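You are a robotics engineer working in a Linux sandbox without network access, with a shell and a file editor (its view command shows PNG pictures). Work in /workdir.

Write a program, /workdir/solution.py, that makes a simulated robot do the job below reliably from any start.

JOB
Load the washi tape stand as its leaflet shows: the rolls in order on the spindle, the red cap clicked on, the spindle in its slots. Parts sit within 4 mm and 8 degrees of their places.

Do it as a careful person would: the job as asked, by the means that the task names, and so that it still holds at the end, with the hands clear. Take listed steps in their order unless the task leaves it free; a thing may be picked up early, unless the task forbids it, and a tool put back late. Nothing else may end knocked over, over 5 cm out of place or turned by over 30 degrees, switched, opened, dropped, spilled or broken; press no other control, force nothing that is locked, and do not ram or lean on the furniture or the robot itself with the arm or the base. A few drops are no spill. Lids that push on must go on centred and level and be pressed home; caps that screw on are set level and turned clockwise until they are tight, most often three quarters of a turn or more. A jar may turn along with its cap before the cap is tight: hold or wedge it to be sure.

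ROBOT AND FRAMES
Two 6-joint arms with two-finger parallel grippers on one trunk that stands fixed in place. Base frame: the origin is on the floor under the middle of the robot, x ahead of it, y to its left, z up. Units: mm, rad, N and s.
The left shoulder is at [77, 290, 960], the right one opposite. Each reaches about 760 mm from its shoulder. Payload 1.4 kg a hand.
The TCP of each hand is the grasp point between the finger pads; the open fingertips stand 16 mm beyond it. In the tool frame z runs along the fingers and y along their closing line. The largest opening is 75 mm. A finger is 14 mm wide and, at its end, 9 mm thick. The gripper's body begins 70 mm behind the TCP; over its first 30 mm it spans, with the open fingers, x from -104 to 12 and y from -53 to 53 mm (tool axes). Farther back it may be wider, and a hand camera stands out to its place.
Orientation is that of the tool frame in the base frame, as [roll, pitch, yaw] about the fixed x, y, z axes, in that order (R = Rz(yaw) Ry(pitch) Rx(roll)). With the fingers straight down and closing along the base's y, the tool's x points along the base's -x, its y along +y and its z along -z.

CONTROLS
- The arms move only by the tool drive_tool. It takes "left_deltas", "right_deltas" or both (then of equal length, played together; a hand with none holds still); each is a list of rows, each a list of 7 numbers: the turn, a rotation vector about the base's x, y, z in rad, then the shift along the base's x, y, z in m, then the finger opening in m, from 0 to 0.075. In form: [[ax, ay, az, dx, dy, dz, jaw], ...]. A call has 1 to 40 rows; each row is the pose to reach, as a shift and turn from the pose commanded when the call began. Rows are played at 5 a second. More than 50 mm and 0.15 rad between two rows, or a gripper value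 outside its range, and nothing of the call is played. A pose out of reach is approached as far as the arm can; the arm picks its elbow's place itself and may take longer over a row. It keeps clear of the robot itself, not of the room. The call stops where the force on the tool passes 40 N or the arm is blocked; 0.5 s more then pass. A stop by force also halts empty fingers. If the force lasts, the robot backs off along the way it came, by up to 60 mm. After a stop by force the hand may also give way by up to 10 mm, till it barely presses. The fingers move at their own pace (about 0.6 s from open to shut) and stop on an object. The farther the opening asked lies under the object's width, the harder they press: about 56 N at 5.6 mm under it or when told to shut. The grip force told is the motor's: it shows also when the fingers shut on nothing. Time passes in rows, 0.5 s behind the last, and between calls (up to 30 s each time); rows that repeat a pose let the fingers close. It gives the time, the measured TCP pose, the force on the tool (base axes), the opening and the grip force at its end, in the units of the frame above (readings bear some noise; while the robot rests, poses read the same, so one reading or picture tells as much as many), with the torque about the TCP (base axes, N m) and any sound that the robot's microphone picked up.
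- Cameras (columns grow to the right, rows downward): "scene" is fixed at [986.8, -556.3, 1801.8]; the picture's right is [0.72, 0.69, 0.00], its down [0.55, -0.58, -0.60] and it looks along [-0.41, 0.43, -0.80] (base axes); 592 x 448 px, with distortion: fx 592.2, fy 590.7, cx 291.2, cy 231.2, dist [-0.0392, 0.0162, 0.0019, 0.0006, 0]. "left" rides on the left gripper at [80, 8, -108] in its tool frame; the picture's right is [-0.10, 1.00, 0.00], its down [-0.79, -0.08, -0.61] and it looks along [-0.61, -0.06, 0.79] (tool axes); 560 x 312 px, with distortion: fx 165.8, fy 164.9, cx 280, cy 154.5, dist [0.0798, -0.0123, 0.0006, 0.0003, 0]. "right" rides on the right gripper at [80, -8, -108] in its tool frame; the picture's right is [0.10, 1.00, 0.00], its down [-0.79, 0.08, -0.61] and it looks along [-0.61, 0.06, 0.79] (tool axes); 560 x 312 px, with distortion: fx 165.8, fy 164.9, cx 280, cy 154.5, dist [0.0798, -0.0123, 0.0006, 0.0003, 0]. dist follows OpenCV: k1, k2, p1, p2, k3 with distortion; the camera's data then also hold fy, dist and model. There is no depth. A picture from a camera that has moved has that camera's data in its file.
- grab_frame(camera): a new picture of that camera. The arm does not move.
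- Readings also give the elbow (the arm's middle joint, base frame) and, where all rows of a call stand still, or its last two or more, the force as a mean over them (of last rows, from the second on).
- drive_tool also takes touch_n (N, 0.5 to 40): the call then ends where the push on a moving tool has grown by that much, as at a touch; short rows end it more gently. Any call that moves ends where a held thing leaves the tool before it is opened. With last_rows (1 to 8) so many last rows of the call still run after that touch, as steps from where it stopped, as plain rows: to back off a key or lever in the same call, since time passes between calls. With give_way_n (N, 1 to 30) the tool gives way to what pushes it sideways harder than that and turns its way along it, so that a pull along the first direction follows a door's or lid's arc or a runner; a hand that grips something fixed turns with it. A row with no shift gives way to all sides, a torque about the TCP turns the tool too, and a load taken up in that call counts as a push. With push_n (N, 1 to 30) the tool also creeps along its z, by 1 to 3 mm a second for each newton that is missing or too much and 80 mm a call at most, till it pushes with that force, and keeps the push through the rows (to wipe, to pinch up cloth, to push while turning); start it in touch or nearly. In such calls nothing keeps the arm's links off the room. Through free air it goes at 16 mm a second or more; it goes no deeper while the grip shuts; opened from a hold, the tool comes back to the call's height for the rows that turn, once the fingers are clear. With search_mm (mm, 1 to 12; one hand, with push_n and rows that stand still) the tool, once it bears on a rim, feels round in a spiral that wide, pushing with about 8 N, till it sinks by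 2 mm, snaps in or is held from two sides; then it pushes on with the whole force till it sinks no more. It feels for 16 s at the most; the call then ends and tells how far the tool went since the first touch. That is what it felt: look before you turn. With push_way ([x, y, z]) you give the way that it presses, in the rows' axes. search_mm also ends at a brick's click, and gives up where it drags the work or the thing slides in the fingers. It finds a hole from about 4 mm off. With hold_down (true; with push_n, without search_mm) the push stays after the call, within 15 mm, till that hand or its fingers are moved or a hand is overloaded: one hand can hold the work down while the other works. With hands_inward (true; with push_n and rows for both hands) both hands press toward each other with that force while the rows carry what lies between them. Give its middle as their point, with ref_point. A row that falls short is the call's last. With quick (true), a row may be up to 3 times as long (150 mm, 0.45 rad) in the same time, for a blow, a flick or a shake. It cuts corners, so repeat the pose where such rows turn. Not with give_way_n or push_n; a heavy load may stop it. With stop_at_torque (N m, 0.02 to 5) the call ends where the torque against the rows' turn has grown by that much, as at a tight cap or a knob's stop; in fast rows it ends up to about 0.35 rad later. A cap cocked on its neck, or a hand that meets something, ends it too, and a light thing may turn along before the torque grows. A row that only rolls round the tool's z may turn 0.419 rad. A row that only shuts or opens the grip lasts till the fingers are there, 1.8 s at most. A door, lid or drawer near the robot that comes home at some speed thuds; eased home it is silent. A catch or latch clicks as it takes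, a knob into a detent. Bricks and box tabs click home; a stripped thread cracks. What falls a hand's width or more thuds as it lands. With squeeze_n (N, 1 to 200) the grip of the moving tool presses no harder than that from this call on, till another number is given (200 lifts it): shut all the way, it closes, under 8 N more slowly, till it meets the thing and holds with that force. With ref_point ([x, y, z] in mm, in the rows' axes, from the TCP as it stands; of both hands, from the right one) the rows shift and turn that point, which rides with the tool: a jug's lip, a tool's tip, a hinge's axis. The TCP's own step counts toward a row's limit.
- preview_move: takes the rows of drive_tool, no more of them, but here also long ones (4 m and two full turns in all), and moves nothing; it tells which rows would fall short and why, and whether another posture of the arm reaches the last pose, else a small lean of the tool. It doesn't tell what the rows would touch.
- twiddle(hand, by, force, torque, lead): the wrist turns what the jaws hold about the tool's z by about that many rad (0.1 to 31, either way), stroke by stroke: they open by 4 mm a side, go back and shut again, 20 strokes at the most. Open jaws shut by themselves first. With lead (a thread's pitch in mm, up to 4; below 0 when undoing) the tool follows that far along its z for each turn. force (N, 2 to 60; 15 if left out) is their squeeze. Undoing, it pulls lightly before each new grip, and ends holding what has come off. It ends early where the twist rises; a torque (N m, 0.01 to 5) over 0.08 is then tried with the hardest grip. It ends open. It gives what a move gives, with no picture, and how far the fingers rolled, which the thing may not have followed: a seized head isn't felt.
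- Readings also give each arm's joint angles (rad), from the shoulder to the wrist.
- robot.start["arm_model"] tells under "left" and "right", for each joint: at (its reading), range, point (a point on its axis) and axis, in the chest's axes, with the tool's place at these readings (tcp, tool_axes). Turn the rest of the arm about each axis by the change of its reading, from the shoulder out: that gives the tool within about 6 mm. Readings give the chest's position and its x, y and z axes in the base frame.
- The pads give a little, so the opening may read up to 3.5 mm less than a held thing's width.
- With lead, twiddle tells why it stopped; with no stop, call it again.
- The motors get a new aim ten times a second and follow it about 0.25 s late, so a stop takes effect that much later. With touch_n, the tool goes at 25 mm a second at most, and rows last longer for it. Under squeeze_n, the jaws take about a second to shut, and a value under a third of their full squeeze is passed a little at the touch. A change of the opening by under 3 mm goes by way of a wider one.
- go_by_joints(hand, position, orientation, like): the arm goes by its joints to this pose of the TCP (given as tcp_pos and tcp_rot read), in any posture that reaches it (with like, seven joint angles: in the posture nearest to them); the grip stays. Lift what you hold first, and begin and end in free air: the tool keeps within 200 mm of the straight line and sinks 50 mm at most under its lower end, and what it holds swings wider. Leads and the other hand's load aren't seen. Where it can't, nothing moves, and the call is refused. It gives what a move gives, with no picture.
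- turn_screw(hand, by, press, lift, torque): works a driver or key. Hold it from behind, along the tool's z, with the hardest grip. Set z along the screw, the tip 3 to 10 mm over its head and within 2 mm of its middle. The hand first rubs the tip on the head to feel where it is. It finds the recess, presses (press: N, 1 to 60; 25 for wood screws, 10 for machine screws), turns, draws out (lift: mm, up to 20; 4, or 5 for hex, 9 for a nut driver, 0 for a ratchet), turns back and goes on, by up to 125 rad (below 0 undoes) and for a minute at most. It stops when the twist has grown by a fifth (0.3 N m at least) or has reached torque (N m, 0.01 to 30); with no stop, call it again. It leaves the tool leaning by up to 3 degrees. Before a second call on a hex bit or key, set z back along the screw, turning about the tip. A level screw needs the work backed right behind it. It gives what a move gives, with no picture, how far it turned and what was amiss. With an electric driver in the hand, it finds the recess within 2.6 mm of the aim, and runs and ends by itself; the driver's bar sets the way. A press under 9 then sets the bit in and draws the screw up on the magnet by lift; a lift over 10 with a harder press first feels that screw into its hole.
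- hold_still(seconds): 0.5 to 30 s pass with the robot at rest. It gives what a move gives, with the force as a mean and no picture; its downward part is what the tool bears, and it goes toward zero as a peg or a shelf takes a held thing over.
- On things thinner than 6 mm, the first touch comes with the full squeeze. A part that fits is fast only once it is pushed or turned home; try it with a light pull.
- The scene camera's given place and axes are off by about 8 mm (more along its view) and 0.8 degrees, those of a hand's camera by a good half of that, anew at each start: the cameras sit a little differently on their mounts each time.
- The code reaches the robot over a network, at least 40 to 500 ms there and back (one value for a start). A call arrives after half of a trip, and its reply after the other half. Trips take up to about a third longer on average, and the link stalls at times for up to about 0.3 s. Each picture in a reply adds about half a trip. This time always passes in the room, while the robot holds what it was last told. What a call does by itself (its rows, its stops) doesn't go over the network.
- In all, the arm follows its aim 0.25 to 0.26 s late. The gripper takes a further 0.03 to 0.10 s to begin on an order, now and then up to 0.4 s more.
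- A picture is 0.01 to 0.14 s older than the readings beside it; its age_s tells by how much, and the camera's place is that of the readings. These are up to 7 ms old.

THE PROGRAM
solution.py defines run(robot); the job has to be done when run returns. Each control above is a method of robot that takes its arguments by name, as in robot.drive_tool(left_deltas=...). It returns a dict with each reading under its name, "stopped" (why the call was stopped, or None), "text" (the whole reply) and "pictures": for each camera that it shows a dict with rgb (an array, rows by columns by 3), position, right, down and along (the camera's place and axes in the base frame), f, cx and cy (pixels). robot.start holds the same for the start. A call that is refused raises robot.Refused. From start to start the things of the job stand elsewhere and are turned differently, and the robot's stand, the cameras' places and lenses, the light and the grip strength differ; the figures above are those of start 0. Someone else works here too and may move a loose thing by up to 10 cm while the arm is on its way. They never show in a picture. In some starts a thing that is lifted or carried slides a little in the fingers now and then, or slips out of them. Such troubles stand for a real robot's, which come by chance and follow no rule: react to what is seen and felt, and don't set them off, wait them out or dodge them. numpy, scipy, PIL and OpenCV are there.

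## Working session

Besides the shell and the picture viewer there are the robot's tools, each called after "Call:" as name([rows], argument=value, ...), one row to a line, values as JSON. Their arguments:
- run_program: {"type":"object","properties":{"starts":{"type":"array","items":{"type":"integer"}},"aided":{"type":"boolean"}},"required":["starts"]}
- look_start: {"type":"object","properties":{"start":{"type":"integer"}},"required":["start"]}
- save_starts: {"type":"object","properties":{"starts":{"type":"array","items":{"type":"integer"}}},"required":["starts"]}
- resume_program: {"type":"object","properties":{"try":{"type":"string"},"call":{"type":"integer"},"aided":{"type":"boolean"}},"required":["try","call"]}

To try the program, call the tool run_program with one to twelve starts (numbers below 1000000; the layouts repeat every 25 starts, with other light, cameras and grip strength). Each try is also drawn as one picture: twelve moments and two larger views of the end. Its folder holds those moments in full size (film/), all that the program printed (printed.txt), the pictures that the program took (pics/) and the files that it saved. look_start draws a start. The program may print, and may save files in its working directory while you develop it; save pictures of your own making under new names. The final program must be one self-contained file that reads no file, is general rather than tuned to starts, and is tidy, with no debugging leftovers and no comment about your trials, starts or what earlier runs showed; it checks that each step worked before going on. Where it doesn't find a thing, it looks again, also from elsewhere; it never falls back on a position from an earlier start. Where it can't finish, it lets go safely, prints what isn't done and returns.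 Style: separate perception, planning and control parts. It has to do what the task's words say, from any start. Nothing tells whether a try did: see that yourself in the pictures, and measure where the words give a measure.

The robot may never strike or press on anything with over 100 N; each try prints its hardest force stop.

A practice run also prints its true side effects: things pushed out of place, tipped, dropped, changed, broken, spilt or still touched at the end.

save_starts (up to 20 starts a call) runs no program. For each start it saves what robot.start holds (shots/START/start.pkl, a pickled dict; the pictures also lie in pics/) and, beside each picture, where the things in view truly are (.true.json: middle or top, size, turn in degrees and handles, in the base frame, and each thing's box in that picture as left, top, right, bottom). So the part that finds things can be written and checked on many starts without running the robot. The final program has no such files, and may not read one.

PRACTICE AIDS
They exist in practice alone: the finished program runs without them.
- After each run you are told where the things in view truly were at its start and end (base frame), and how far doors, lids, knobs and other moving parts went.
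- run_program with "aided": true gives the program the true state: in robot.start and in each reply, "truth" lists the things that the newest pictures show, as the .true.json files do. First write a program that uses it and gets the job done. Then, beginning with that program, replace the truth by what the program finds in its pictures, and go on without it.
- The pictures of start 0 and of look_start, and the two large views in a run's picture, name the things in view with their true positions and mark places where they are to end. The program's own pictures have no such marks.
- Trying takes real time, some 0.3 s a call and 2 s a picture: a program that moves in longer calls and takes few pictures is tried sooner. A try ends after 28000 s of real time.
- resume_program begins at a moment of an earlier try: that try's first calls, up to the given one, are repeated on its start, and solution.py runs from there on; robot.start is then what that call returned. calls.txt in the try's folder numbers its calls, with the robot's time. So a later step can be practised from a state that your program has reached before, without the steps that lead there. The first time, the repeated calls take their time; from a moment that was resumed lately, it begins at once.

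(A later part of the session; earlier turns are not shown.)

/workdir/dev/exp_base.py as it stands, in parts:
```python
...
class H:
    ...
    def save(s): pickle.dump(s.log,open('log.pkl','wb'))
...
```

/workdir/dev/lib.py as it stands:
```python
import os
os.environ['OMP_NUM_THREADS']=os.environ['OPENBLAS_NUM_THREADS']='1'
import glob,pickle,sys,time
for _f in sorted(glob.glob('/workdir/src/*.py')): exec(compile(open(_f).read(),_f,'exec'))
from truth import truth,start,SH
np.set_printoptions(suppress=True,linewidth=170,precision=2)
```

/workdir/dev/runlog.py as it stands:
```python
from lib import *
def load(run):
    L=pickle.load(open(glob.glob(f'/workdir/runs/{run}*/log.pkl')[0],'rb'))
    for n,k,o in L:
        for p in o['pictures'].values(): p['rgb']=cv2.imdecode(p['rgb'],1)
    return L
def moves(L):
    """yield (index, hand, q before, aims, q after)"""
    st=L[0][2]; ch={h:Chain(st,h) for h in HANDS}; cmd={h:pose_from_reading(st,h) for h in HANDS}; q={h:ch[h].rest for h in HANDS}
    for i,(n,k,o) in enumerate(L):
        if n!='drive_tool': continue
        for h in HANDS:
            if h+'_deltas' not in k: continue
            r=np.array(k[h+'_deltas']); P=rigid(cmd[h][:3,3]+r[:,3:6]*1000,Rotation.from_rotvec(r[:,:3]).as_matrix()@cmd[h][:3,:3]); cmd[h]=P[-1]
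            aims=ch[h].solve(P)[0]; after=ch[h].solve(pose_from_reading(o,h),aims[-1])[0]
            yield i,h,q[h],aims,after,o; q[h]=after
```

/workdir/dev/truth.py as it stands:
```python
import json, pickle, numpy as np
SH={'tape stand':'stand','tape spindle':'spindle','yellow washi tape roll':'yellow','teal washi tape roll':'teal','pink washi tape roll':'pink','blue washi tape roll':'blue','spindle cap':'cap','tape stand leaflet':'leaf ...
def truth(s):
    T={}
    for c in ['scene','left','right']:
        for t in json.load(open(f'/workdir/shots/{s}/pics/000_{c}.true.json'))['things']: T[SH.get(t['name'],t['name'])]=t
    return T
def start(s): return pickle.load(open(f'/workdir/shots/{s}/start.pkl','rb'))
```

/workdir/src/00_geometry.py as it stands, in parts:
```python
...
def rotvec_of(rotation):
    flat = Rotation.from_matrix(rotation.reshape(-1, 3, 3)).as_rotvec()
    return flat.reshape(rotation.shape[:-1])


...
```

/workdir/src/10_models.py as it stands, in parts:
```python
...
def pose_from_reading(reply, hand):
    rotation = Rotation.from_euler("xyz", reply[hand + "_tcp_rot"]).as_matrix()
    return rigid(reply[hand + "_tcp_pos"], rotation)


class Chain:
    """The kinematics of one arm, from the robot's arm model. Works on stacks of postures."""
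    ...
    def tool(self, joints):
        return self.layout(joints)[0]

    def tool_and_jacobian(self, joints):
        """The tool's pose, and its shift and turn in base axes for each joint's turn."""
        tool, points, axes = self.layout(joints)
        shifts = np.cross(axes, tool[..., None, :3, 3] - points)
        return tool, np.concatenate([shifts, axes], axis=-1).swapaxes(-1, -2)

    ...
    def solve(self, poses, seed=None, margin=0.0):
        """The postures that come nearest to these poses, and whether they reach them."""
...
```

```bash
cd /workdir; sed -n '80,186p' runs/011_start7/trace.txt | cut -c1-220
```

```text
[60]   look left  st91 sp84 te89 pi99
[63]   settle miss [-2.8  1.2 -2.6] [0.3 0.6 0.1] F [-3.8, 1.4, 0.7] fr [ 8. 27.  7. 17. 14. 14.] sag [  1.   6. -13.   3.   2.   2.]
[64]   look left  st73 sp71 te89 pi97
[65]   glide miss [-0.3 -0.2 -0.2] [ 0.   0.1 -0.1] F [-2.4, 0.7, 0.3]
[66]   look left  sp74 ye0!0.1 te95 pi95
[67]   jaw 0 44.0 52.8
[68]   glide miss [-1.  -0.3 -4.5] [ 0.3  0.4 -0. ] F [2.8, -0.5, -1.1]
[69]   look left  st62 sp58 te95 pi94 | pink-spindle [ 87.   -2.5 -26.1] sd [ 0.5 13.7  0.4] tilt 1.3 TRUE [ 87.  -4. -26.] tilt 0/0
[69] PLACE pink 1.0 [460. 122. 789.]
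[70]   travel left 4 [466. 120. 878.] miss [ 6.1 -2.2 -0.3] [-0.3 -0.3  0.4] F [3.4, -1.8, 0.3]
[71]   look left  st64 sp86 ca97 ye38 te91 pi98 bl99 | pink-spindle [14.5 -5.2 89.7] sd [1.4 2.  0.5] tilt 2.4 TRUE [13. -5. 89.] tilt 3/0
[72]   look scene st89 sp62 ca98 ye62 te92 pi0!0.5 bl80 | pink-spindle [14.5 -5.2 89.7] sd [1.4 2.  0.5] tilt 2.5 TRUE [ 5. -1. 80.] tilt 1/0
[75]   settle miss [ 0.3 -0.3  0. ] [-0.1 -0.1 -0.1] F [-1.4, 0.7, -1.0] fr [ 8. 24. 14. 18. 16. 15.] sag [ 1.  2. -6.  1.  3.  3.]
[76]   look left  st20!1.0 sp8!0.4 ca2!0.9 ye0!0.2 te10!0.9 pi97 bl2!0.6 | pink-spindle [ 0.4 -0.3 64.8] sd [0.9 0.9 1. ] tilt 0.3 TRUE [-7.  3. 59.] tilt 1/0
[76] SETBACK the spindle is not where it should be
[77]   glide miss [-0.5 -0.1 -4.1] [0.2 0.6 0. ] F [1.3, -0.4, -0.5]
[80]   look scene st90 sp61 ca98 ye60 te94 pi2!0.5 bl78 | pink-spindle [-0.3 -0.3 80. ] sd [1.2 1.1 1.2] tilt 0.7 TRUE [-8.  3. 73.] tilt 2/0
[80]   look left  st30!1.0 sp36 ca4!0.9 ye0!0.2 te73!0.8 pi99 bl97!0.7 | pink-spindle [-0.7  0.1 79.6] sd [0.7 0.6 1. ] tilt 0.8 TRUE [-8.  3. 73.] tilt 2/0
[80]   look right st80 ca96 bl0!0.1 | pink-spindle [-0.7  0.1 79.6] sd [0.7 0.6 1. ] tilt 0.8 TRUE [-8.  3. 73.] tilt 2/0
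[80] PLACE pink 1.0 [461. 122. 789.]
[81]   travel left 2 [461. 122. 875.] miss [-0.1 -0.1 -3.5] [0.1 0.4 0.1] F [0.6, -0.3, 0.0]
[82]   look left  st9!1.0 sp47 ca6!0.8 ye0!0.2 te8!0.9 pi99 bl1!0.5 | pink-spindle [-0.5  0.1 79.3] sd [0.7 0.5 0.9] tilt 0.7 TRUE [-7.  3. 73.] tilt 2/0
[83]   look scene st90 sp63 ca98 ye65 te94 pi2!0.5 bl78 | pink-spindle [-0.5  0.1 79.4] sd [0.7 0.5 0.9] tilt 0.7 TRUE [-7.  3. 73.] tilt 2/0
[84]   settle miss [ 0.1  0.1 -0.8] [-0.   0.1  0.2] F [0.8, -0.7, 0.1] fr [ 8. 23. 15. 18. 16. 14.] sag [ 1.  2. -5.  1.  3.  2.]
[85]   look left  st35 sp7!0.4 ca5!0.9 ye0!0.2 te14!0.9 pi97 bl97!0.7 | pink-spindle [-2.4 -0.1 63.1] sd [0.5 0.7 0.8] tilt 0.7 TRUE [-7.  4. 59.] tilt 1/0
[85] SETBACK the spindle is not where it should be
[86]   glide miss [-0.5  0.8 -4.1] [0.2 0.4 0. ] F [0.1, -0.2, -1.0]
[89]   look scene st90 sp67 ca98 ye64 te94 pi35 bl78 | pink-spindle [-4.6  0.8 79.2] sd [0.7 1.  0.9] tilt 1.4 TRUE [-7.  4. 75.] tilt 2/0
[89]   look left  st67 sp49 ca98 ye54 te77 pi97 bl97 | pink-spindle [-6.3  3.4 74.9] sd [0.8 0.9 0.4] tilt 2.1 TRUE [-7.  4. 75.] tilt 2/0
[89]   look right st79 ca95 bl0!0.1 | pink-spindle [-6.3  3.4 74.9] sd [0.8 0.9 0.4] tilt 2.1 TRUE [-7.  4. 75.] tilt 2/0
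[89] PLACE pink 0.9 [461. 122. 789.]
[90]   travel left 2 [462. 123. 874.] miss [ 1.1  1.1 -4.3] [0.2 0.3 0.2] F [2.4, -1.4, -0.8]
[91]   look left  st65 sp63 ca100 ye64 te95 pi99 bl95 | pink-spindle [ 0.4  1.4 78.1] sd [0.4 0.3 0.5] tilt 0.8 TRUE [ 0.  1. 78.] tilt 0/0
[92]   look scene st90 sp65 ca97 ye65 te94 pi97 bl77 | pink-spindle [ 0.5  1.3 77.9] sd [0.4 0.3 0.4] tilt 0.7 TRUE [ 0.  1. 79.] tilt 0/0
[93]   settle miss [-0.3 -0.2 -0.2] [ 0.  -0.1  0. ] F [-1.1, 1.1, -0.5] fr [ 7. 24. 13. 17. 15. 14.] sag [ 0.  2. -7.  2.  3.  2.]
[94]   look left  st68 sp62 ca99 ye45 te93 pi98 bl92 | pink-spindle [-0.2  0.1 65.4] sd [0.3 0.3 0.4] tilt 0.0 TRUE [-1.  0. 66.] tilt 1/0
[95]   glide miss [ 0.7 -0.5  0.2] [0.1 0.  0. ] F [-0.5, 0.3, -0.5]
[96]   look left  st74 sp63 ca99 ye57 te95 pi97 bl97 | pink-spindle [ 0.8 -0.5 38.7] sd [0.3 0.2 0.3] tilt 0.1 TRUE [ 0.  0. 38.] tilt 0/0
[97]   glide miss [ 0.3 -0.5  0.5] [0.2 0.1 0. ] F [0.5, -0.3, 0.7]
[98]   jaw 59 59.0 0.0
[99]   glide miss [ 0.2  1.1 -3. ] [0.1 0.2 0. ] F [-1.0, 0.5, -0.8]
[100]   look left  st65 sp80 ca99 ye44 te66 pi96 bl94
[100] PLAN blue 0.3 left 28 [419. 205. 730.]
[101]   travel left 3 [413. 207. 791.] miss [-2.3 -0.2 -1.9] [ 0.1  0.8 -0. ] F [0.1, 0.1, -0.8]
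[102]   look left  st80 sp50 ca92 ye79 te88 pi90 bl92
[104]   settle miss [-0.3  0.5 -0.3] [0.1 0.2 0.1] F [0.1, 0.4, 0.1] fr [ 9. 22. 14. 20. 15. 13.] sag [ 2. -0. -6. -1.  3.  1.]
[105]   look left  st80 sp47 ca90 ye62 te72 pi89 bl91
[106]   glide miss [-0.7  0.9  0.1] [0.1 0.2 0. ] F [-1.6, 0.2, 0.3]
[107]   look left  st75 sp65!0.1 ca93 ye67 te72 pi0!0.3 bl75
[108]   jaw 0 48.2 53.4
[109]   glide miss [-0.   0.4 -0.8] [-0.  0.  0.] F [0.0, 0.4, -0.3]
[110]   look left  st78 ca95 ye76 te87 pi68 bl86 | blue-spindle [-42.   85.  -20.1] sd [12.7  6.3  0.6] tilt 0.8 TRUE [-40.  86. -20.] tilt 0/0
[110] PLACE blue 0.2 [461. 122. 804.]
[111]   travel left 3 [454. 122. 880.] miss [-1.8 -1.6 -0.6] [ 0.2 -0.1 -0.4] F [-0.9, 0.7, -1.1]
[112]   look left  st75 sp70 ca97 ye82 te81 pi95 bl77 | blue-spindle [-2.4 -3.6 82.4] sd [1.  0.7 0.6] tilt 1.1 TRUE [-4. -3. 84.] tilt 1/0
[113]   look scene st90 sp59 ca98 ye64 te72 pi90 bl93 | blue-spindle [-2.9 -3.3 82.8] sd [0.7 0.6 0.4] tilt 1.2 TRUE [-4. -3. 84.] tilt 1/0
[116]   settle miss [ 0.  -0.6 -0.1] [0.1 0.  0.1] F [-0.2, -0.8, 0.5] fr [ 7. 22. 15. 19. 14. 13.] sag [ 0. -0. -5. -0.  1.  1.]
[117]   look left  st77 sp64 ca97 ye67 te75 pi96 bl75 | blue-spindle [ 0.5  0.3 67.4] sd [0.4 0.4 0.4] tilt 0.1 TRUE [-1.  1. 68.] tilt 1/0
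[118]   glide miss [-0.   0.2  1. ] [ 0.1 -0.1  0. ] F [-1.3, 0.3, -1.1]
[119]   look left  st80 sp28!0.1 ca98 ye71 te79 pi89 bl83 | blue-spindle [ 0.2  0.3 42.5] sd [0.4 0.3 0.4] tilt 0.3 TRUE [-1.  1. 43.] tilt 1/0
[120]   glide miss [ 0.1 -0.1  0.5] [ 0.1 -0.  -0.2] F [-0.8, 0.6, -0.9]
[121]   jaw 63 63.3 0.1
[122]   glide miss [-0.5  0.8 -0.9] [-0.1 -0.3 -0.1] F [-0.3, -0.4, -1.1]
[123]   look left  st74 sp36 ca97 ye79 te79 pi86 bl78
[123] PLAN cap 0.2 left 12 [377.  83. 730.]
[124]   travel left 3 [377.  86. 793.] miss [-0.1  1.3 -0.3] [ 0.1  0.  -0. ] F [0.0, 1.3, -0.4]
[125]   look left  st77 sp53 ca93 ye52 te74 pi65 bl66
[126]   settle miss [ 0.4  0.5 -0. ] [-0.2  0.  -0.1] F [0.0, 0.9, 0.6] fr [ 8. 22. 15. 19. 15. 14.] sag [ 1.  0. -5.  0.  2.  3.]
[127]   look left  st80 sp54 ca0!1.0 ye66 te85 pi81 bl57
[127] SETBACK the cap is not where it should be
[128]   glide miss [ 2.1  0.1 -0.1] [-0.1 -0.  -0.1] F [1.3, 0.5, -0.9]
[131]   look scene st83 sp43 ca0!0.2 ye63 te71 pi73 bl88
[131]   look left  st71 sp47 ca0!1.0 ye73 te83 pi64 bl86
[131]   look right st81 ca0!0.7
[131]   look scene ca98
[131]   look left  ca86
[131]   look right 
[131] PLAN cap 6.8 right 53 [433.  62. 730.]
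[132]   travel left 2 [ 239.  316. 1017.] miss [-0.6  1.3  1.7] [ 0.4 -0.5 -0.1] F [-0.2, -0.5, -0.4]
[133]   travel right 3 [427.  66. 792.] miss [0.4 1.2 0.5] [ 0.5 -0.   0.1] F [0.0, -1.4, -0.6]
[134]   look right st47 sp77 ca98 ye79 te93 pi88 bl57
[137]   settle miss [0.1 0.1 1. ] [-0.   0.   0.1] F [0.0, -0.3, -0.5] fr [ 8. 33. 17. 22. 16. 15.] sag [  1. -10.  -2.  -3.   4.   3.]
[138]   look right st57 sp65 ca94 ye84 te92 pi67 bl57
[139]   glide miss [1.  1.3 4.2] [ 0.6 -0.3  0. ] F [-1.7, -2.2, 1.0]
[140]   look right st63 sp71 ca90 ye47 te83 pi0!0.1
[141]   jaw 0 26.9 53.0
[142]   glide miss [0.8 2.1 6. ] [ 0.7 -0.5  0.1] F [0.2, 0.3, 0.3]
[143]   look right st58 sp52 ca86 ye74 te95 pi93 bl82 | cap-spindle [-25.1 -56.  -12.9] sd [6.6 2.9 0.4] tilt 0.3 TRUE [-27. -55. -13.] tilt 0/0
[143] PLACE cap 0.0 [458. 122. 824.]
[144]   travel right 4 [451. 115. 879.] miss [-2.  -1.8 -5.7] [-0.5  0.5 -1. ] F [0.6, 1.4, -0.4]
[145]   look right sp34!0.1 ca93 te85 pi82 bl91 | cap-spindle [-5.1 -1.2 78.3] sd [1.6 0.8 0.5] tilt 1.0 TRUE [-7. -1. 79.] tilt 2/0
[146]   look scene st90 sp31!0.3 ca86 ye54 te76 pi67 bl89 | cap-spindle [-5.  -1.  78.3] sd [0.9 0.6 0.4] tilt 1.1 TRUE [-7. -1. 79.] tilt 2/0
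[149]   settle miss [-0.2 -0.6  0.7] [ 0.  -0.   0.2] F [0.4, -0.3, 0.1] fr [ 8. 34. 13. 21. 16. 14.] sag [ 1. -9. -7. -3.  4.  2.]
[150]   look right sp53!0.1 ca93 ye0!0.2 te88 pi78 bl91 | cap-spindle [ 1.2 -1.2 67.3] sd [0.8 0.4 0.3] tilt 0.6 TRUE [ 0. -1. 68.] tilt 2/0
[151]   settle miss [ 0.4  0.3 -0.4] [ 0.   0.  -0.2] F [1.3, 0.9, -0.8] fr [ 8. 33. 14. 21. 15. 13.] sag [  1. -10.  -6.  -3.   3.   1.]
[152]   look right sp29!0.1 ca93 ye0!0.3 te90 pi81 bl86 | cap-spindle [ 0.1  0.9 65.5] sd [0.7 0.3 0.3] tilt 0.6 TRUE [-1.  1. 66.] tilt 2/0
[153]   glide miss [3.1 4.  8.6] [ 1. -1.  0.] F [0.1, 0.1, 0.2]
[154]   look right sp38!0.1 ca93 ye0!0.2 te94 pi86 bl88 | cap-spindle [ 3.3  4.7 62.2] sd [0.7 0.6 0.3] tilt 1.0 TRUE [ 2.  5. 62.] tilt 1/1
[155]   press 3 miss [ 2.8  3.5 11. ] [ 1.  -0.9 -0. ] F [1.3, 1.4, 3.2] M [-0.13, 0.03, -0.01]
[156]   look right sp8!0.1 ca93 ye0!0.3 te47 pi24!0.7 bl34!1.0 | cap-spindle [ 3.1  4.2 61. ] sd [0.7 0.6 0.3] tilt 0.9 TRUE [ 2.  5. 63.] tilt 1/0
[157]   press 6 miss [2.1 3.4 9.7] [ 0.9 -0.8  0.2] F [0.2, 0.1, 7.0] M [-0.02, 0.0, 0.04]
[158]   look right sp15!0.1 ca93 ye6!0.3 te36 pi26!0.7 bl39 | cap-spindle [ 2.4  3.9 59.3] sd [0.6 0.5 0.3] tilt 0.7 TRUE [ 2.  5. 63.] tilt 1/0
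[159]   press 10 miss [1.  3.1 8.1] [ 0.7 -0.6  0.3] F [0.4, 1.2, 9.4] M [0.02, 0.02, -0.02]
[160]   look right sp18!0.1 ca93 ye0!0.4 te28!0.8 pi16!0.7 bl19!1.0 | cap-spindle [ 1.1  3.5 58.1] sd [0.6 0.5 0.3] tilt 0.3 TRUE [ 2.  5. 63.] tilt 1/0
[161]    ODD drive_tool stopped in row 5 (right hand): the arm was blocked; the commanded pose is now the measured one {'stops so far': 1, 'stopped in row 5 (right hand)': 'the arm was blocked; the commanded pose is now 
[161] SETBACK the right arm stopped: stopped in row 5 (right hand): the arm was blocked; the commanded pose is now the measured one
[162]    ODD drive_tool None {'stops so far': 1}
```

```bash
cd /workdir; head -30 runs/011_start23/trace.txt | cut -c1-260; ls runs/011_start23; cat runs/011_start23/printed.txt | tail; python3 - <<'E'
import sys; sys.path.insert(0,'dev')
from truth import *
for s in (23,7):
  for k,t in truth(s).items(): print(s,k,{a:b for a,b in t.items() if a in('centre','size','yaw','turn','top')})
E
```

```text
[0]   look scene 
[0]   look left  
[0]   look right 
[0]   look scene st94
[0]   look left  st87
[0]   look right st84
[0]   look scene sp97
[0]   look left  
[0]   look right sp91
[0]   look scene ca99
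[0]   look left  ca98
[0]   look right 
[0]   look scene ye93
[0]   look left  ye69
[0]   look right ye77
[0]   look scene te97
[0]   look left  te87
[0]   look right te92
[0]   look scene pi98
[0]   look left  
[0]   look right pi80
[0]   look scene bl87
[0]   look left  bl78
[0]   look right bl82
[0] PLAN yellow 0.8 left 35 [599. 113. 730.]
[1]   travel right 2 [ 236. -316. 1015.] miss [-3.6 -1.2 -0.3] [-0.2  0.4  0. ] F [-0.9, 0.4, -0.3]
[2]   travel left 2 [593. 110. 790.] miss [-1.2 -0.5  0. ] [-0.3  0.4 -0.3] F [-5.2, 3.2, -0.6]
[3]   look left  sp91 ye93 pi96
[6]   settle miss [ 1.3 -0.6  5.4] [-0.2 -0.3  0. ] F [-0.6, 0.3, 0.2] fr [ 8. 25. 14. 19. 16. 13.] sag [ 2.  3. -6. -0.  3.  1.]
[7]   look left  sp90 ye92 pi96
calls.txt
film
film.png
log.pkl
pics
printed.txt
solution.py
trace.txt
Setback: the left arm stopped: stopped in row 19 (left hand): the force on the tool passed its limit at 40 N (the readings are from after the stop); the commanded pose is now the measured one
Setback: the left arm can't reach there
Setback: the left arm can't reach there
Setback: the left arm can't reach there
Setback: the left arm can't reach there
Setback: the left arm can't reach there
Setback: the left arm can't reach there
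Setback: the left arm can't reach there
calls 14 pics 4 real 69 cpu 17 t 41.3
23 stand {'centre': [416.0, -27.0, 761.0], 'size': [116.0, 80.0, 62.0], 'yaw': 130.0}
23 spindle {'centre': [594.0, -15.0, 783.0], 'size': [40.0, 40.0, 107.0], 'yaw': -93.0}
23 yellow {'centre': [608.0, 110.0, 737.0], 'size': [47.0, 47.0, 15.0], 'yaw': 4.0}
23 teal {'centre': [509.0, -221.0, 742.0], 'size': [51.0, 51.0, 25.0], 'yaw': -97.0}
23 pink {'centre': [529.0, 70.0, 737.0], 'size': [45.0, 45.0, 15.0], 'yaw': 166.0}
23 blue {'centre': [545.0, -134.0, 740.0], 'size': [49.0, 49.0, 20.0], 'yaw': -37.0}
23 cap {'centre': [323.0, 109.0, 739.0], 'size': [39.0, 39.0, 18.0], 'yaw': 127.0}
23 leaflet {'centre': [704.0, 220.0, 863.0], 'size': [420.0, 193.0, 265.0], 'yaw': -45.0}
23 carousel knob {'centre': [636.0, -276.0, 743.0], 'size': [31.0, 31.0, 26.0], 'yaw': -45.0}
23 bearing ring {'centre': [689.0, -336.0, 734.0], 'size': [41.0, 41.0, 9.0], 'yaw': -45.0}
7 stand {'centre': [473.0, -34.0, 761.0], 'size': [116.0, 80.0, 62.0], 'yaw': -90.0}
7 spindle {'centre': [466.0, 112.0, 783.0], 'size': [40.0, 40.0, 107.0], 'yaw': 179.0}
7 yellow {'centre': [379.0, -153.0, 737.0], 'size': [47.0, 47.0, 15.0], 'yaw': 113.0}
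7 teal {'centre': [574.0, -151.0, 742.0], 'size': [51.0, 51.0, 25.0], 'yaw': 85.0}
7 pink {'centre': [555.0, 107.0, 737.0], 'size': [45.0, 45.0, 15.0], 'yaw': -99.0}
7 blue {'centre': [426.0, 197.0, 740.0], 'size': [49.0, 49.0, 20.0], 'yaw': -47.0}
7 cap {'centre': [382.0, 77.0, 739.0], 'size': [39.0, 39.0, 18.0], 'yaw': 88.0}
7 carousel knob {'centre': [405.0, -295.0, 743.0], 'size': [31.0, 31.0, 26.0], 'yaw': -90.0}
7 bearing ring {'centre': [400.0, -375.0, 734.0], 'size': [41.0, 41.0, 9.0], 'yaw': -90.0}
7 carousel turntable {'centre': [565.0, -315.0, 786.0], 'size': [165.0, 165.0, 112.0], 'yaw': -70.0}
```

```bash
cd /workdir; tail -n +31 runs/011_start23/trace.txt | cut -c1-260; cat runs/011_start23/calls.txt | cut -c1-200; python3 - <<'E'
import sys; sys.path.insert(0,'dev')
from runlog import *
L=load('011_start23')
for i,(n,k,o) in enumerate(L):
    if o.get('stopped'): print(i,o['text'])
E
```

```text
[8]   glide miss [ 1.5 -1.2  1.7] [-0.1 -0.2 -0.1] F [-3.7, 1.3, 1.4]
[9]   look left  sp84 ye88 pi90
[10]   jaw 0 46.1 57.7
[11]   glide miss [-2.2  0.9 -8.3] [0.3 0.6 0.1] F [1.0, -1.1, -0.5]
[12]   look left  sp91 ye89 pi96 | yellow-spindle [ 10.4 124.7 -30.4] sd [21.8  1.9  0.4] tilt 0.7 TRUE [ 12. 125. -30.] tilt 1/0
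[12] PLACE yellow 0.0 [583.  -9. 765.]
[13]    ODD drive_tool stopped in row 19 (left hand): the force on the tool passed its limit at 40 N (the readings are from after the stop); the commanded pose is now the measured one {'stops so far': '1, the hardest at 40 N', 'stopped in row 19 (left hand)': 
[13] SETBACK the left arm stopped: stopped in row 19 (left hand): the force on the tool passed its limit at 40 N (the readings are from after the stop); the commanded pose is now the measured one
[13] SETBACK the left arm can't reach there
[13] SETBACK the left arm can't reach there
[13] SETBACK the left arm can't reach there
[13] SETBACK the left arm can't reach there
[13] SETBACK the left arm can't reach there
[13] SETBACK the left arm can't reach there
[13] SETBACK the left arm can't reach there
1 14.9 s drive_tool
2 19.2 s drive_tool
3 19.4 s grab_frame
4 22.7 s drive_tool
5 24.8 s drive_tool
6 26.9 s drive_tool
7 27.1 s grab_frame
8 30.4 s drive_tool
9 30.6 s grab_frame
10 32.8 s drive_tool
11 34.7 s drive_tool
12 34.9 s grab_frame
13 41.3 s drive_tool
13 t: 41.3
left_tcp_pos: [561.0, 24.5, 853.6]
left_tcp_rot: [-3.123, 0.421, 2.946]
left_force: [-3.1, 1.1, -1.8]
left_moment: [-0.07, -0.03, -0.02]
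left_gripper_width: 46.1
left_gripper_force: 57.8
left_joint angles: [0.513, 1.19, 0.0, 0.489, 1.056, 1.681, 0.29]
left_elbow: [289.3, 172.3, 1060.2]
right_tcp_pos: [243.7, -311.8, 1014.5]
right_tcp_rot: [3.135, 0.176, -2.588]
right_force: [1.1, -0.1, 0.1]
right_moment: [-0.03, -0.02, -0.03]
right_gripper_width: 74.9
right_gripper_force: 0.0
right_joint angles: [-0.026, -0.316, 0.0, 1.934, 1.379, 1.47, -0.574]
right_elbow: [-5.2, -296.3, 1211.5]
left joints allow a turn about the tool's z of: [2.443, -1.745]
chest position: [-0.0, 0.2, 960.0]
chest axes: [[1.0, 0.0, 0.0], [0.0, 1.0, 0.0], [0.0, 0.0, 1.0]]
stops so far: 1, the hardest at 40 N
stopped in row 19 (left hand): the force on the tool passed its limit at 40 N (the readings are from after the stop); the commanded pose is now the measured one
```

View /workdir/runs/011_start23/film.png

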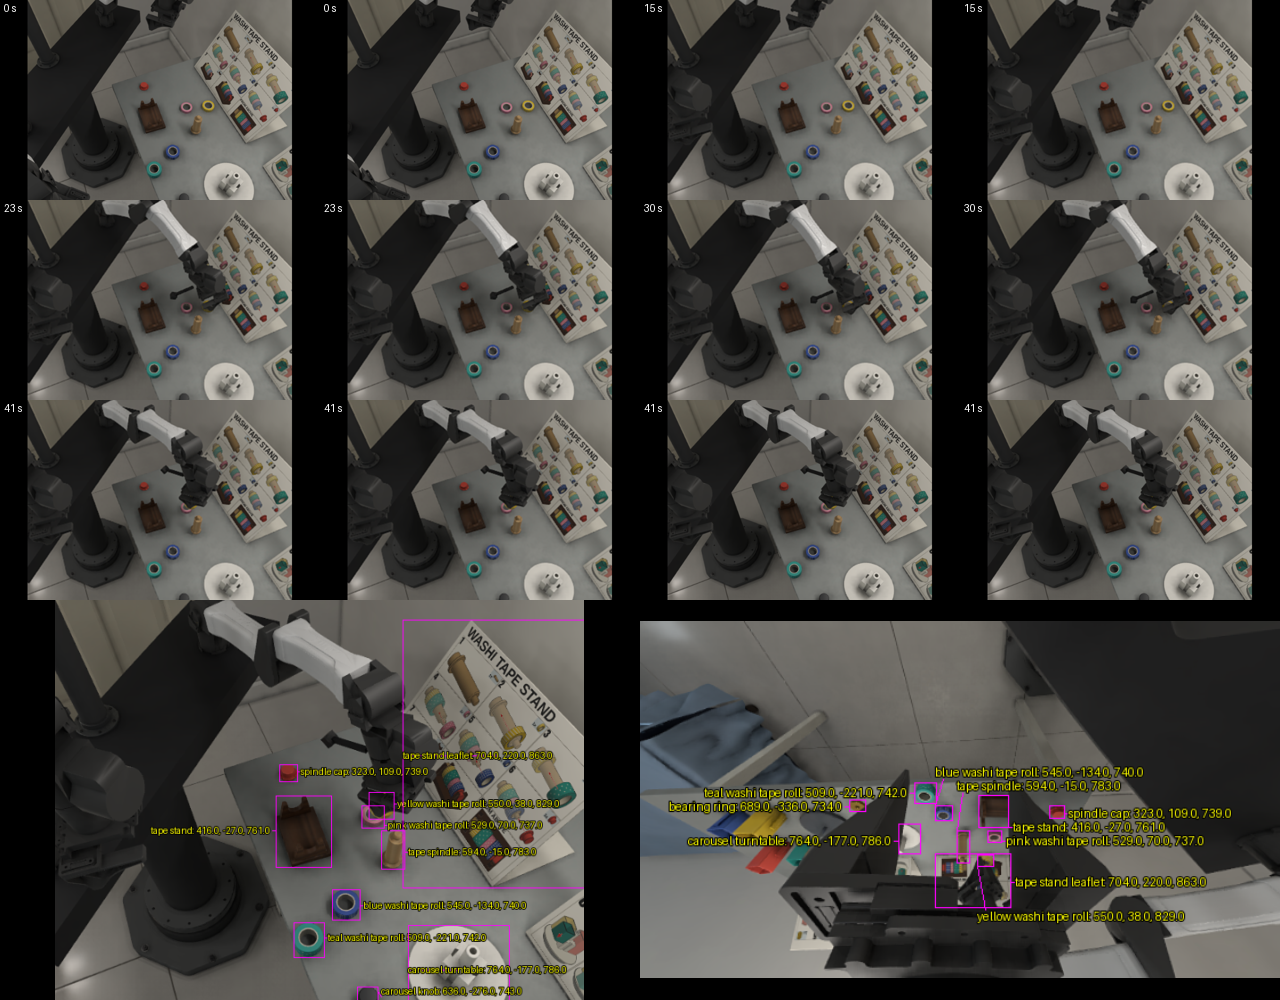

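```bash
cd /workdir; python3 - <<'E'
import sys; sys.path.insert(0,'dev')
from runlog import *
L=load('011_start23')
ch=Chain(L[0][2],'left')
print(ch.low,ch.high)
for i,h,q0,aims,after,o in moves(L):
    if i==13:
        print(q0)
        for j,a in enumerate(aims):
            T=ch.tool(a); print(j+1,a,T[:3,3].round(),T[:3,2].round(2))
        print(after)
E
ls runs/011_start23/film
```

```text
[-2.58 -1.54  0.03 -1.54  0.03 -2.06] [3.02 2.06 3.05 1.54 3.11 2.06]
[0.42 1.12 0.99 0.58 2.03 0.89]
1 [0.42 1.15 0.93 0.64 2.02 0.88] [605. 104. 775.] [ 0.52  0.24 -0.82]
2 [0.42 1.15 0.86 0.7  2.02 0.88] [609. 102. 790.] [ 0.52  0.24 -0.82]
3 [0.42 1.15 0.78 0.78 2.02 0.88] [612. 101. 808.] [ 0.52  0.24 -0.82]
4 [0.42 1.15 0.69 0.87 2.02 0.88] [614. 100. 830.] [ 0.52  0.24 -0.82]
5 [0.42 1.16 0.6  0.96 2.02 0.88] [614. 100. 852.] [ 0.52  0.24 -0.82]
6 [0.42 1.16 0.51 1.04 2.02 0.88] [612. 101. 873.] [ 0.52  0.24 -0.82]
7 [0.42 1.16 0.43 1.12 2.02 0.88] [609. 102. 891.] [ 0.52  0.24 -0.82]
8 [0.42 1.16 0.37 1.18 2.02 0.88] [606. 104. 906.] [ 0.52  0.24 -0.82]
9 [0.42 1.16 0.32 1.23 2.02 0.88] [603. 105. 917.] [ 0.52  0.24 -0.82]
10 [0.44 1.17 0.32 1.18 1.99 0.83] [606.  85. 919.] [ 0.56  0.19 -0.81]
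11 [0.45 1.17 0.31 1.16 1.96 0.77] [605.  76. 919.] [ 0.56  0.15 -0.81]
12 [0.46 1.18 0.3  1.14 1.91 0.69] [604.  64. 918.] [ 0.57  0.09 -0.82]
13 [0.47 1.18 0.3  1.12 1.86 0.6 ] [602.  51. 918.] [ 0.57  0.03 -0.82]
14 [0.48 1.19 0.29 1.1  1.8  0.51] [600.  38. 918.] [ 0.57 -0.04 -0.82]
15 [0.5  1.19 0.28 1.07 1.75 0.41] [598.  24. 919.] [ 0.57 -0.11 -0.81]
16 [0.51 1.2  0.27 1.05 1.69 0.31] [597.  10. 920.] [ 0.56 -0.17 -0.81]
17 [0.52 1.21 0.26 1.03 1.64 0.22] [595.  -3. 921.] [ 0.56 -0.24 -0.8 ]
18 [0.53 1.21 0.26 1.01 1.6  0.15] [594. -14. 923.] [ 0.55 -0.29 -0.79]
19 [0.54 1.21 0.25 0.99 1.56 0.08] [592. -23. 924.] [ 0.54 -0.33 -0.78]
20 [0.54 1.22 0.25 0.98 1.54 0.04] [591. -29. 925.] [ 0.53 -0.36 -0.77]
21 [0.54 1.15 0.32 0.95 1.57 0.06] [593. -25. 941.] [ 0.56 -0.34 -0.75]
22 [0.54 1.13 0.4  0.9  1.57 0.06] [594. -26. 934.] [ 0.56 -0.34 -0.75]
23 [0.54 1.1  0.48 0.84 1.57 0.06] [595. -26. 926.] [ 0.56 -0.34 -0.75]
24 [0.54 1.07 0.57 0.78 1.57 0.06] [594. -26. 918.] [ 0.56 -0.34 -0.75]
25 [0.54 1.05 0.64 0.73 1.57 0.06] [593. -25. 911.] [ 0.56 -0.34 -0.75]
26 [0.54 1.04 0.69 0.69 1.57 0.06] [592. -25. 906.] [ 0.56 -0.34 -0.75]
27 [0.54 1.04 0.69 0.69 1.57 0.06] [592. -25. 906.] [ 0.56 -0.34 -0.75]
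28 [0.53 1.06 0.68 0.71 1.55 0.05] [591. -21. 894.] [ 0.54 -0.34 -0.77]
[0.51 1.19 0.49 1.05 1.68 0.29]
00_0s.png
01_0s.png
02_15s.png
03_15s.png
04_23s.png
05_23s.png
06_30s.png
07_30s.png
08_41s.png
09_41s.png
10_41s.png
11_41s.png
```

```bash
cd /workdir; python3 - <<'E'
import sys; sys.path.insert(0,'dev')
from runlog import *
L=load('011_start23')
rows=np.array(L[13][1]['left_deltas'])
open('solution.py','w').write(f'''
import numpy as np
from scipy.spatial.transform import Rotation as R
rows=np.array({rows.tolist()})
def run(robot):
    last=np.zeros(7)
    for i,r in enumerate(rows):
        d=np.r_[(R.from_rotvec(r[:3])*R.from_rotvec(last[:3]).inv()).as_rotvec(), r[3:6]-last[3:6], r[6]]
        o=robot.drive_tool(left_deltas=[d.tolist()]); last=r
        print(i+1,np.round(o['left_joint angles'],2)[[1,3,4]],np.round(o['left_force']),o['stopped'] and 'STOP',[k[:20] for k in o if 'reach' in k])
        if o['stopped']: break
''')
E
```

```text
(no output)
```

Call:
resume_program(try="011_start23", call=12, aided=true)

```text
start 23: the program ran to its end; ended at 43 s after 9 calls; force stops 1, the hardest at 40 N; side effects: wt yellow is still touched; picture: runs/012_start23/film.png
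truly, at the start (base frame, mm): tape stand middle [416.0, -27.0, 761.0], turned 130.0 degrees; tape spindle middle [594.0, -15.0, 783.0], turned -93.0 degrees; yellow washi tape roll middle [608.0, 110.0, 737.0], turned 4.0 degrees; teal washi tape roll middle [509.0, -221.0, 742.0], turned -97.0 degrees; pink washi tape roll middle [529.0, 70.0, 737.0], turned 166.0 degrees; blue washi tape roll middle [545.0, -134.0, 740.0], turned -37.0 degrees; spindle cap middle [323.0, 109.0, 739.0], turned 127.0 degrees; tape stand leaflet middle [704.0, 220.0, 863.0], turned -45.0 degrees; carousel knob middle [636.0, -276.0, 743.0], turned -45.0 degrees; bearing ring middle [689.0, -336.0, 734.0], turned -45.0 degrees
truly, at the end (base frame, mm): tape stand middle [416.0, -27.0, 761.0], turned 130.0 degrees; tape spindle middle [594.0, -15.0, 783.0], turned -93.0 degrees; yellow washi tape roll middle [562.0, 129.0, 830.0], turned 6.0 degrees; teal washi tape roll middle [509.0, -221.0, 742.0], turned -97.0 degrees; pink washi tape roll middle [529.0, 70.0, 737.0], turned 166.0 degrees; blue washi tape roll middle [545.0, -134.0, 740.0], turned -37.0 degrees; spindle cap middle [323.0, 109.0, 739.0], turned 127.0 degrees; tape stand leaflet middle [704.0, 220.0, 863.0], turned -45.0 degrees; carousel turntable middle [764.0, -177.0, 786.0], turned -25.0 degrees; carousel knob middle [636.0, -276.0, 743.0], turned -45.0 degrees
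1 [1.11 0.94 0.61] [-6.  2.  0.] None []
2 [1.12 0.89 0.67] [-6.  4.  0.] None []
3 [1.12 0.81 0.74] [-6.  3.  0.] None []
4 [1.13 0.72 0.83] [-7.  3.  1.] None []
5 [1.13 0.63 0.92] [-7.  4. -0.] None []
6 [1.13 0.55 1.  ] [-6.  3.  0.] None []
7 [1.13 0.45 1.07] [-6.  3. -1.] None []
8 [1.13 0.51 1.14] [-29.  14.  -8.] None []
9 [1.17 0.54 1.2 ] [-7.  3. -3.] STOP []
```

```bash
cd /workdir; cat src/00_geometry.py src/10_models.py > solution.py; cat >> solution.py <<'E'
np.set_printoptions(suppress=True, linewidth=200, precision=2)
def run(robot):
    h='left'; ch=Chain(robot.start,h); cmd=[pose_from_reading(robot.start,h)]; q=[ch.rest.copy()]
    def go(b,n=None):
        b=np.array(b,float); n=n or 2+int(np.abs(b-q[0]).max()/0.06)
        P=ch.tool(np.linspace(q[0],b,n+1)[1:]); rows=np.column_stack([rotvec_of(P[:,:3,:3]@cmd[0][:3,:3].T),(P[:,:3,3]-cmd[0][:3,3])/1000,np.full(n,.07)])
        o=robot.drive_tool(left_deltas=rows.tolist()); cmd[0]=P[-1]; q[0]=b
        a=np.array(o['left_joint angles'])[[0,1,3,4,5,6]]
        J=ch.tool_and_jacobian(a)[1]; tau=J[:3].T@np.array(o['left_force'])/1000+J[3:].T@np.array(o['left_moment'])
        bad=o['stopped'] or [k for k in o if 'reach' in k]
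        print(b[1:4],(a-b)[1:4],np.round(o['left_force']),tau[1:4].round(1),'X' if bad else '')
        if bad: cmd[0]=pose_from_reading(o,h); q[0]=ch.solve(cmd[0],a)[0]
        return bad
    for j2,j4 in ((0.5,1.0),(1.1,0.9),(1.55,-0.2)):
        go([0.5,j2,0.7,j4,1.57,0])
        for j3 in (0.55,0.48,0.42,0.36,0.3,0.2):
            if go([0.5,j2,j3,j4,1.57,0]): break
E
```

```text
(no output)
```

Call:
run_program(starts=[0], aided=true)

```text
start 0: the program ran to its end; ended at 35 s after 21 calls; force stops 0; side effects: none; picture: runs/013_start0/film.png
truly, at the start (base frame, mm): tape stand middle [509.0, -90.0, 761.0], turned 178.0 degrees; tape spindle middle [476.0, 54.0, 783.0], turned 178.0 degrees; yellow washi tape roll middle [597.0, 11.0, 737.0], turned -17.0 degrees; teal washi tape roll middle [689.0, -110.0, 742.0], turned 11.0 degrees; pink washi tape roll middle [342.0, 104.0, 737.0], turned -126.0 degrees; blue washi tape roll middle [374.0, -152.0, 740.0], turned 57.0 degrees; spindle cap middle [367.0, -20.0, 739.0], turned 53.0 degrees; tape stand leaflet middle [588.0, 284.0, 863.0], turned -11.0 degrees
truly, at the end (base frame, mm): tape stand middle [509.0, -90.0, 761.0], turned 178.0 degrees; tape spindle middle [476.0, 54.0, 783.0], turned 178.0 degrees; yellow washi tape roll middle [623.0, -3.0, 737.0], turned -15.0 degrees; teal washi tape roll middle [690.0, -110.0, 742.0], turned 10.0 degrees; pink washi tape roll middle [342.0, 104.0, 737.0], turned -126.0 degrees; blue washi tape roll middle [374.0, -152.0, 740.0], turned 57.0 degrees; spindle cap middle [367.0, -20.0, 739.0], turned 53.0 degrees; carousel knob middle [845.0, -145.0, 743.0], turned 0.0 degrees; carousel turntable middle [865.0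, 15.0, 786.0], turned 20.0 degrees; bearing ring middle [925.0, -150.0, 734.0], turned 0.0 degrees; carousel foot middle [1060.0, -70.0, 805.0], turned 0.0 degrees; tape stand leaflet middle [588.0, 284.0, 863.0], turned -11.0 degrees
[0.5 0.7 1. ] [-0.01 -0.    0.02] [-4.  3. -4.] [1.2 1.9 1.7] 
[0.5  0.55 1.  ] [ 0.   -0.    0.02] [-3.  1. -2.] [0.3 0.7 0.8] 
[0.5  0.48 1.  ] [ 0.01 -0.02  0.02] [-3.  2. -4.] [1.1 1.4 1.3] 
[0.5  0.42 1.  ] [ 0.02 -0.05  0.03] [-3.  0. -2.] [0.  0.4 0.6] 
[0.5  0.36 1.  ] [ 0.02 -0.    0.02] [ 2. -2.  1.] [ 0.3 -0.1 -0.4] 
[0.5 0.3 1. ] [0.01 0.03 0.  ] [-2.  1. -1.] [-0.3  0.1  0.4] 
[0.5 0.2 1. ] [-0.02  0.08 -0.02] [ 2. -1.  0.] [ 0.8  0.3 -0.2] 
[1.1 0.7 0.9] [-0.03  0.01  0.01] [-0. -0.  1.] [-0.4 -0.2  0. ] 
[1.1  0.55 0.9 ] [-0.02  0.06 -0.01] [-3.  2. -1.] [0.7 0.9 0.9] 
[1.1  0.48 0.9 ] [-0.01  0.03 -0.01] [-2.  1. -0.] [0.3 0.4 0.4] 
[1.1  0.42 0.9 ] [-0.01  0.05 -0.  ] [-2.  1. -1.] [0.9 0.9 0.7] 
[1.1  0.36 0.9 ] [-0.01  0.04 -0.01] [ 3. -2.  0.] [-0.2 -0.6 -0.8] 
[1.1 0.3 0.9] [-0.    0.07 -0.02] [-1. -0. -2.] [1.3 0.9 0.5] 
[1.1 0.2 0.9] [-0.02  0.11 -0.04] [-0.  0.  0.] [-0.   0.1  0.1] 
[ 1.55  0.7  -0.2 ] [-0.09 -0.06  0.16] [-4.  2. 17.] [-8.2 -3.5  0.4] 
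[ 1.55  0.55 -0.2 ] [-0.05  0.03  0.04] [-9.  4.  7.] [-2.4 -0.4  0.6] 
[ 1.55  0.48 -0.2 ] [-0.03  0.02  0.02] [-5.  4.  2.] [-0.6  0.1  0.3] 
[ 1.55  0.42 -0.2 ] [-0.02  0.01  0.02] [-4.  2.  2.] [-0.9 -0.3  0. ] 
[ 1.55  0.36 -0.2 ] [-0.02  0.06  0.01] [-4.  1.  1.] [-0.2  0.1  0.2] 
[ 1.55  0.3  -0.2 ] [-0.02  0.07 -0.01] [ 2. -0. -1.] [0.3 0.1 0. ] 
[ 1.55  0.2  -0.2 ] [-0.05  0.17 -0.08] [ 1. -1. -2.] [1.2 0.8 0.4]
```

```bash
cd /workdir; python3 - <<'E'
import sys; sys.path.insert(0,'dev')
from runlog import *
L=load('011_start23')
rows=np.array(L[13][1]['left_deltas'])
rows=np.vstack([rows[:7],rows[6],rows[6],(rows[6]*2+rows[7])/3,(rows[6]+2*rows[7])/3,rows[7],rows[7],rows[7]])
open('solution.py','w').write(f'''
import numpy as np
np.set_printoptions(suppress=True, linewidth=200, precision=3)
from scipy.spatial.transform import Rotation as R
rows=np.array({rows.tolist()})
def run(robot):
    last=np.zeros(7)
    for i,r in enumerate(rows):
        d=np.r_[(R.from_rotvec(r[:3])*R.from_rotvec(last[:3]).inv()).as_rotvec(), r[3:6]-last[3:6], r[6]]
        o=robot.drive_tool(left_deltas=[d.tolist()]); last=r
        if i>4: print(i+1,o['t'],np.array(o['left_joint angles'])[[0,1,3,4,5,6]],np.round(o['left_force']),np.round(o['left_moment'],1),o['left_tcp_pos'],o['stopped'] and 'STOP',[k[:20] for k in o if 'reach' in k])
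        if o['stopped']: break
    for c in ('scene','right','left'): robot.grab_frame(camera=c)
''')
E
```

```text
(no output)
```

Call:
resume_program(try="011_start23", call=12, aided=true)

```text
start 23: the program ran to its end; ended at 47 s after 15 calls; force stops 1, the hardest at 40 N; side effects: wt yellow is still touched; picture: runs/014_start23/film.png
truly, at the start (base frame, mm): tape stand middle [416.0, -27.0, 761.0], turned 130.0 degrees; tape spindle middle [594.0, -15.0, 783.0], turned -93.0 degrees; yellow washi tape roll middle [608.0, 110.0, 737.0], turned 4.0 degrees; teal washi tape roll middle [509.0, -221.0, 742.0], turned -97.0 degrees; pink washi tape roll middle [529.0, 70.0, 737.0], turned 166.0 degrees; blue washi tape roll middle [545.0, -134.0, 740.0], turned -37.0 degrees; spindle cap middle [323.0, 109.0, 739.0], turned 127.0 degrees; tape stand leaflet middle [704.0, 220.0, 863.0], turned -45.0 degrees; carousel knob middle [636.0, -276.0, 743.0], turned -45.0 degrees; bearing ring middle [689.0, -336.0, 734.0], turned -45.0 degrees
truly, at the end (base frame, mm): tape stand middle [416.0, -27.0, 761.0], turned 130.0 degrees; tape spindle middle [594.0, -15.0, 783.0], turned -93.0 degrees; yellow washi tape roll middle [585.0, 119.0, 855.0], turned 5.0 degrees; teal washi tape roll middle [509.0, -221.0, 742.0], turned -97.0 degrees; pink washi tape roll middle [529.0, 70.0, 737.0], turned 166.0 degrees; blue washi tape roll middle [545.0, -134.0, 740.0], turned -37.0 degrees; spindle cap middle [323.0, 109.0, 739.0], turned 127.0 degrees; tape stand leaflet middle [704.0, 220.0, 863.0], turned -45.0 degrees; carousel turntable middle [764.0, -177.0, 786.0], turned -25.0 degrees; carousel knob middle [636.0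, -276.0, 743.0], turned -45.0 degrees
6 40.8 [0.421 1.133 0.543 1.012 2.032 0.883] [-6.  4. -1.] [ 0.  -0.1  0. ] [614.9, 99.4, 880.4] None []
7 41.7 [0.421 1.129 0.452 1.075 2.032 0.883] [-5.  2. -1.] [-0.  -0.   0.1] [617.4, 98.5, 907.3] None []
8 42.6 [0.421 1.143 0.489 1.107 2.032 0.883] [-14.   6.  -4.] [ 0.  -0.1  0. ] [603.8, 104.5, 884.8] None []
9 43.5 [0.421 1.143 0.489 1.107 2.032 0.883] [-14.   7.  -4.] [ 0.  -0.1  0. ] [603.8, 104.5, 884.8] None []
10 44.4 [0.421 1.134 0.508 1.115 2.032 0.883] [-20.   9.  -6.] [-0.  -0.1  0. ] [599.1, 106.7, 882.7] None []
11 45.3 [0.421 1.138 0.532 1.134 2.032 0.883] [-29.  15. -10.] [ 0. -0.  0.] [590.5, 110.4, 872.5] None []
12 46.4 [0.421 1.175 0.541 1.18  2.032 0.883] [ 2. -1. -1.] [0. 0. 0.] [575.3, 116.8, 847.7] STOP []
```

```bash
cd /workdir; ls runs/014_start23/pics runs/014_start23/film; python3 - <<'E'
from PIL import Image
import glob
fs=sorted(glob.glob('runs/014_start23/pics/*.png'))[-3:]
print(fs)
ims=[Image.open(f).convert('RGB') for f in fs]
W=Image.new('RGB',(1184+560*0,896+312),(0,0,0))
for f,im in zip(fs,ims):
    if 'scene' in f: W.paste(im.resize((1184,896)),(0,0))
    elif 'right' in f: W.paste(im,(0,896))
    else: W.paste(im,(600,896))
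W.save('/tmp/v.png')
E
```

```text
runs/014_start23/film:
00_35s.png
01_35s.png
02_41s.png
03_41s.png
04_41s.png
05_46s.png
06_46s.png
07_47s.png
08_47s.png
09_47s.png
10_47s.png
11_47s.png

runs/014_start23/pics:
017_left.json
017_left.png
032_scene.json
032_scene.png
033_right.json
033_right.png
034_left.json
034_left.png
['runs/014_start23/pics/032_scene.png', 'runs/014_start23/pics/033_right.png', 'runs/014_start23/pics/034_left.png']
```

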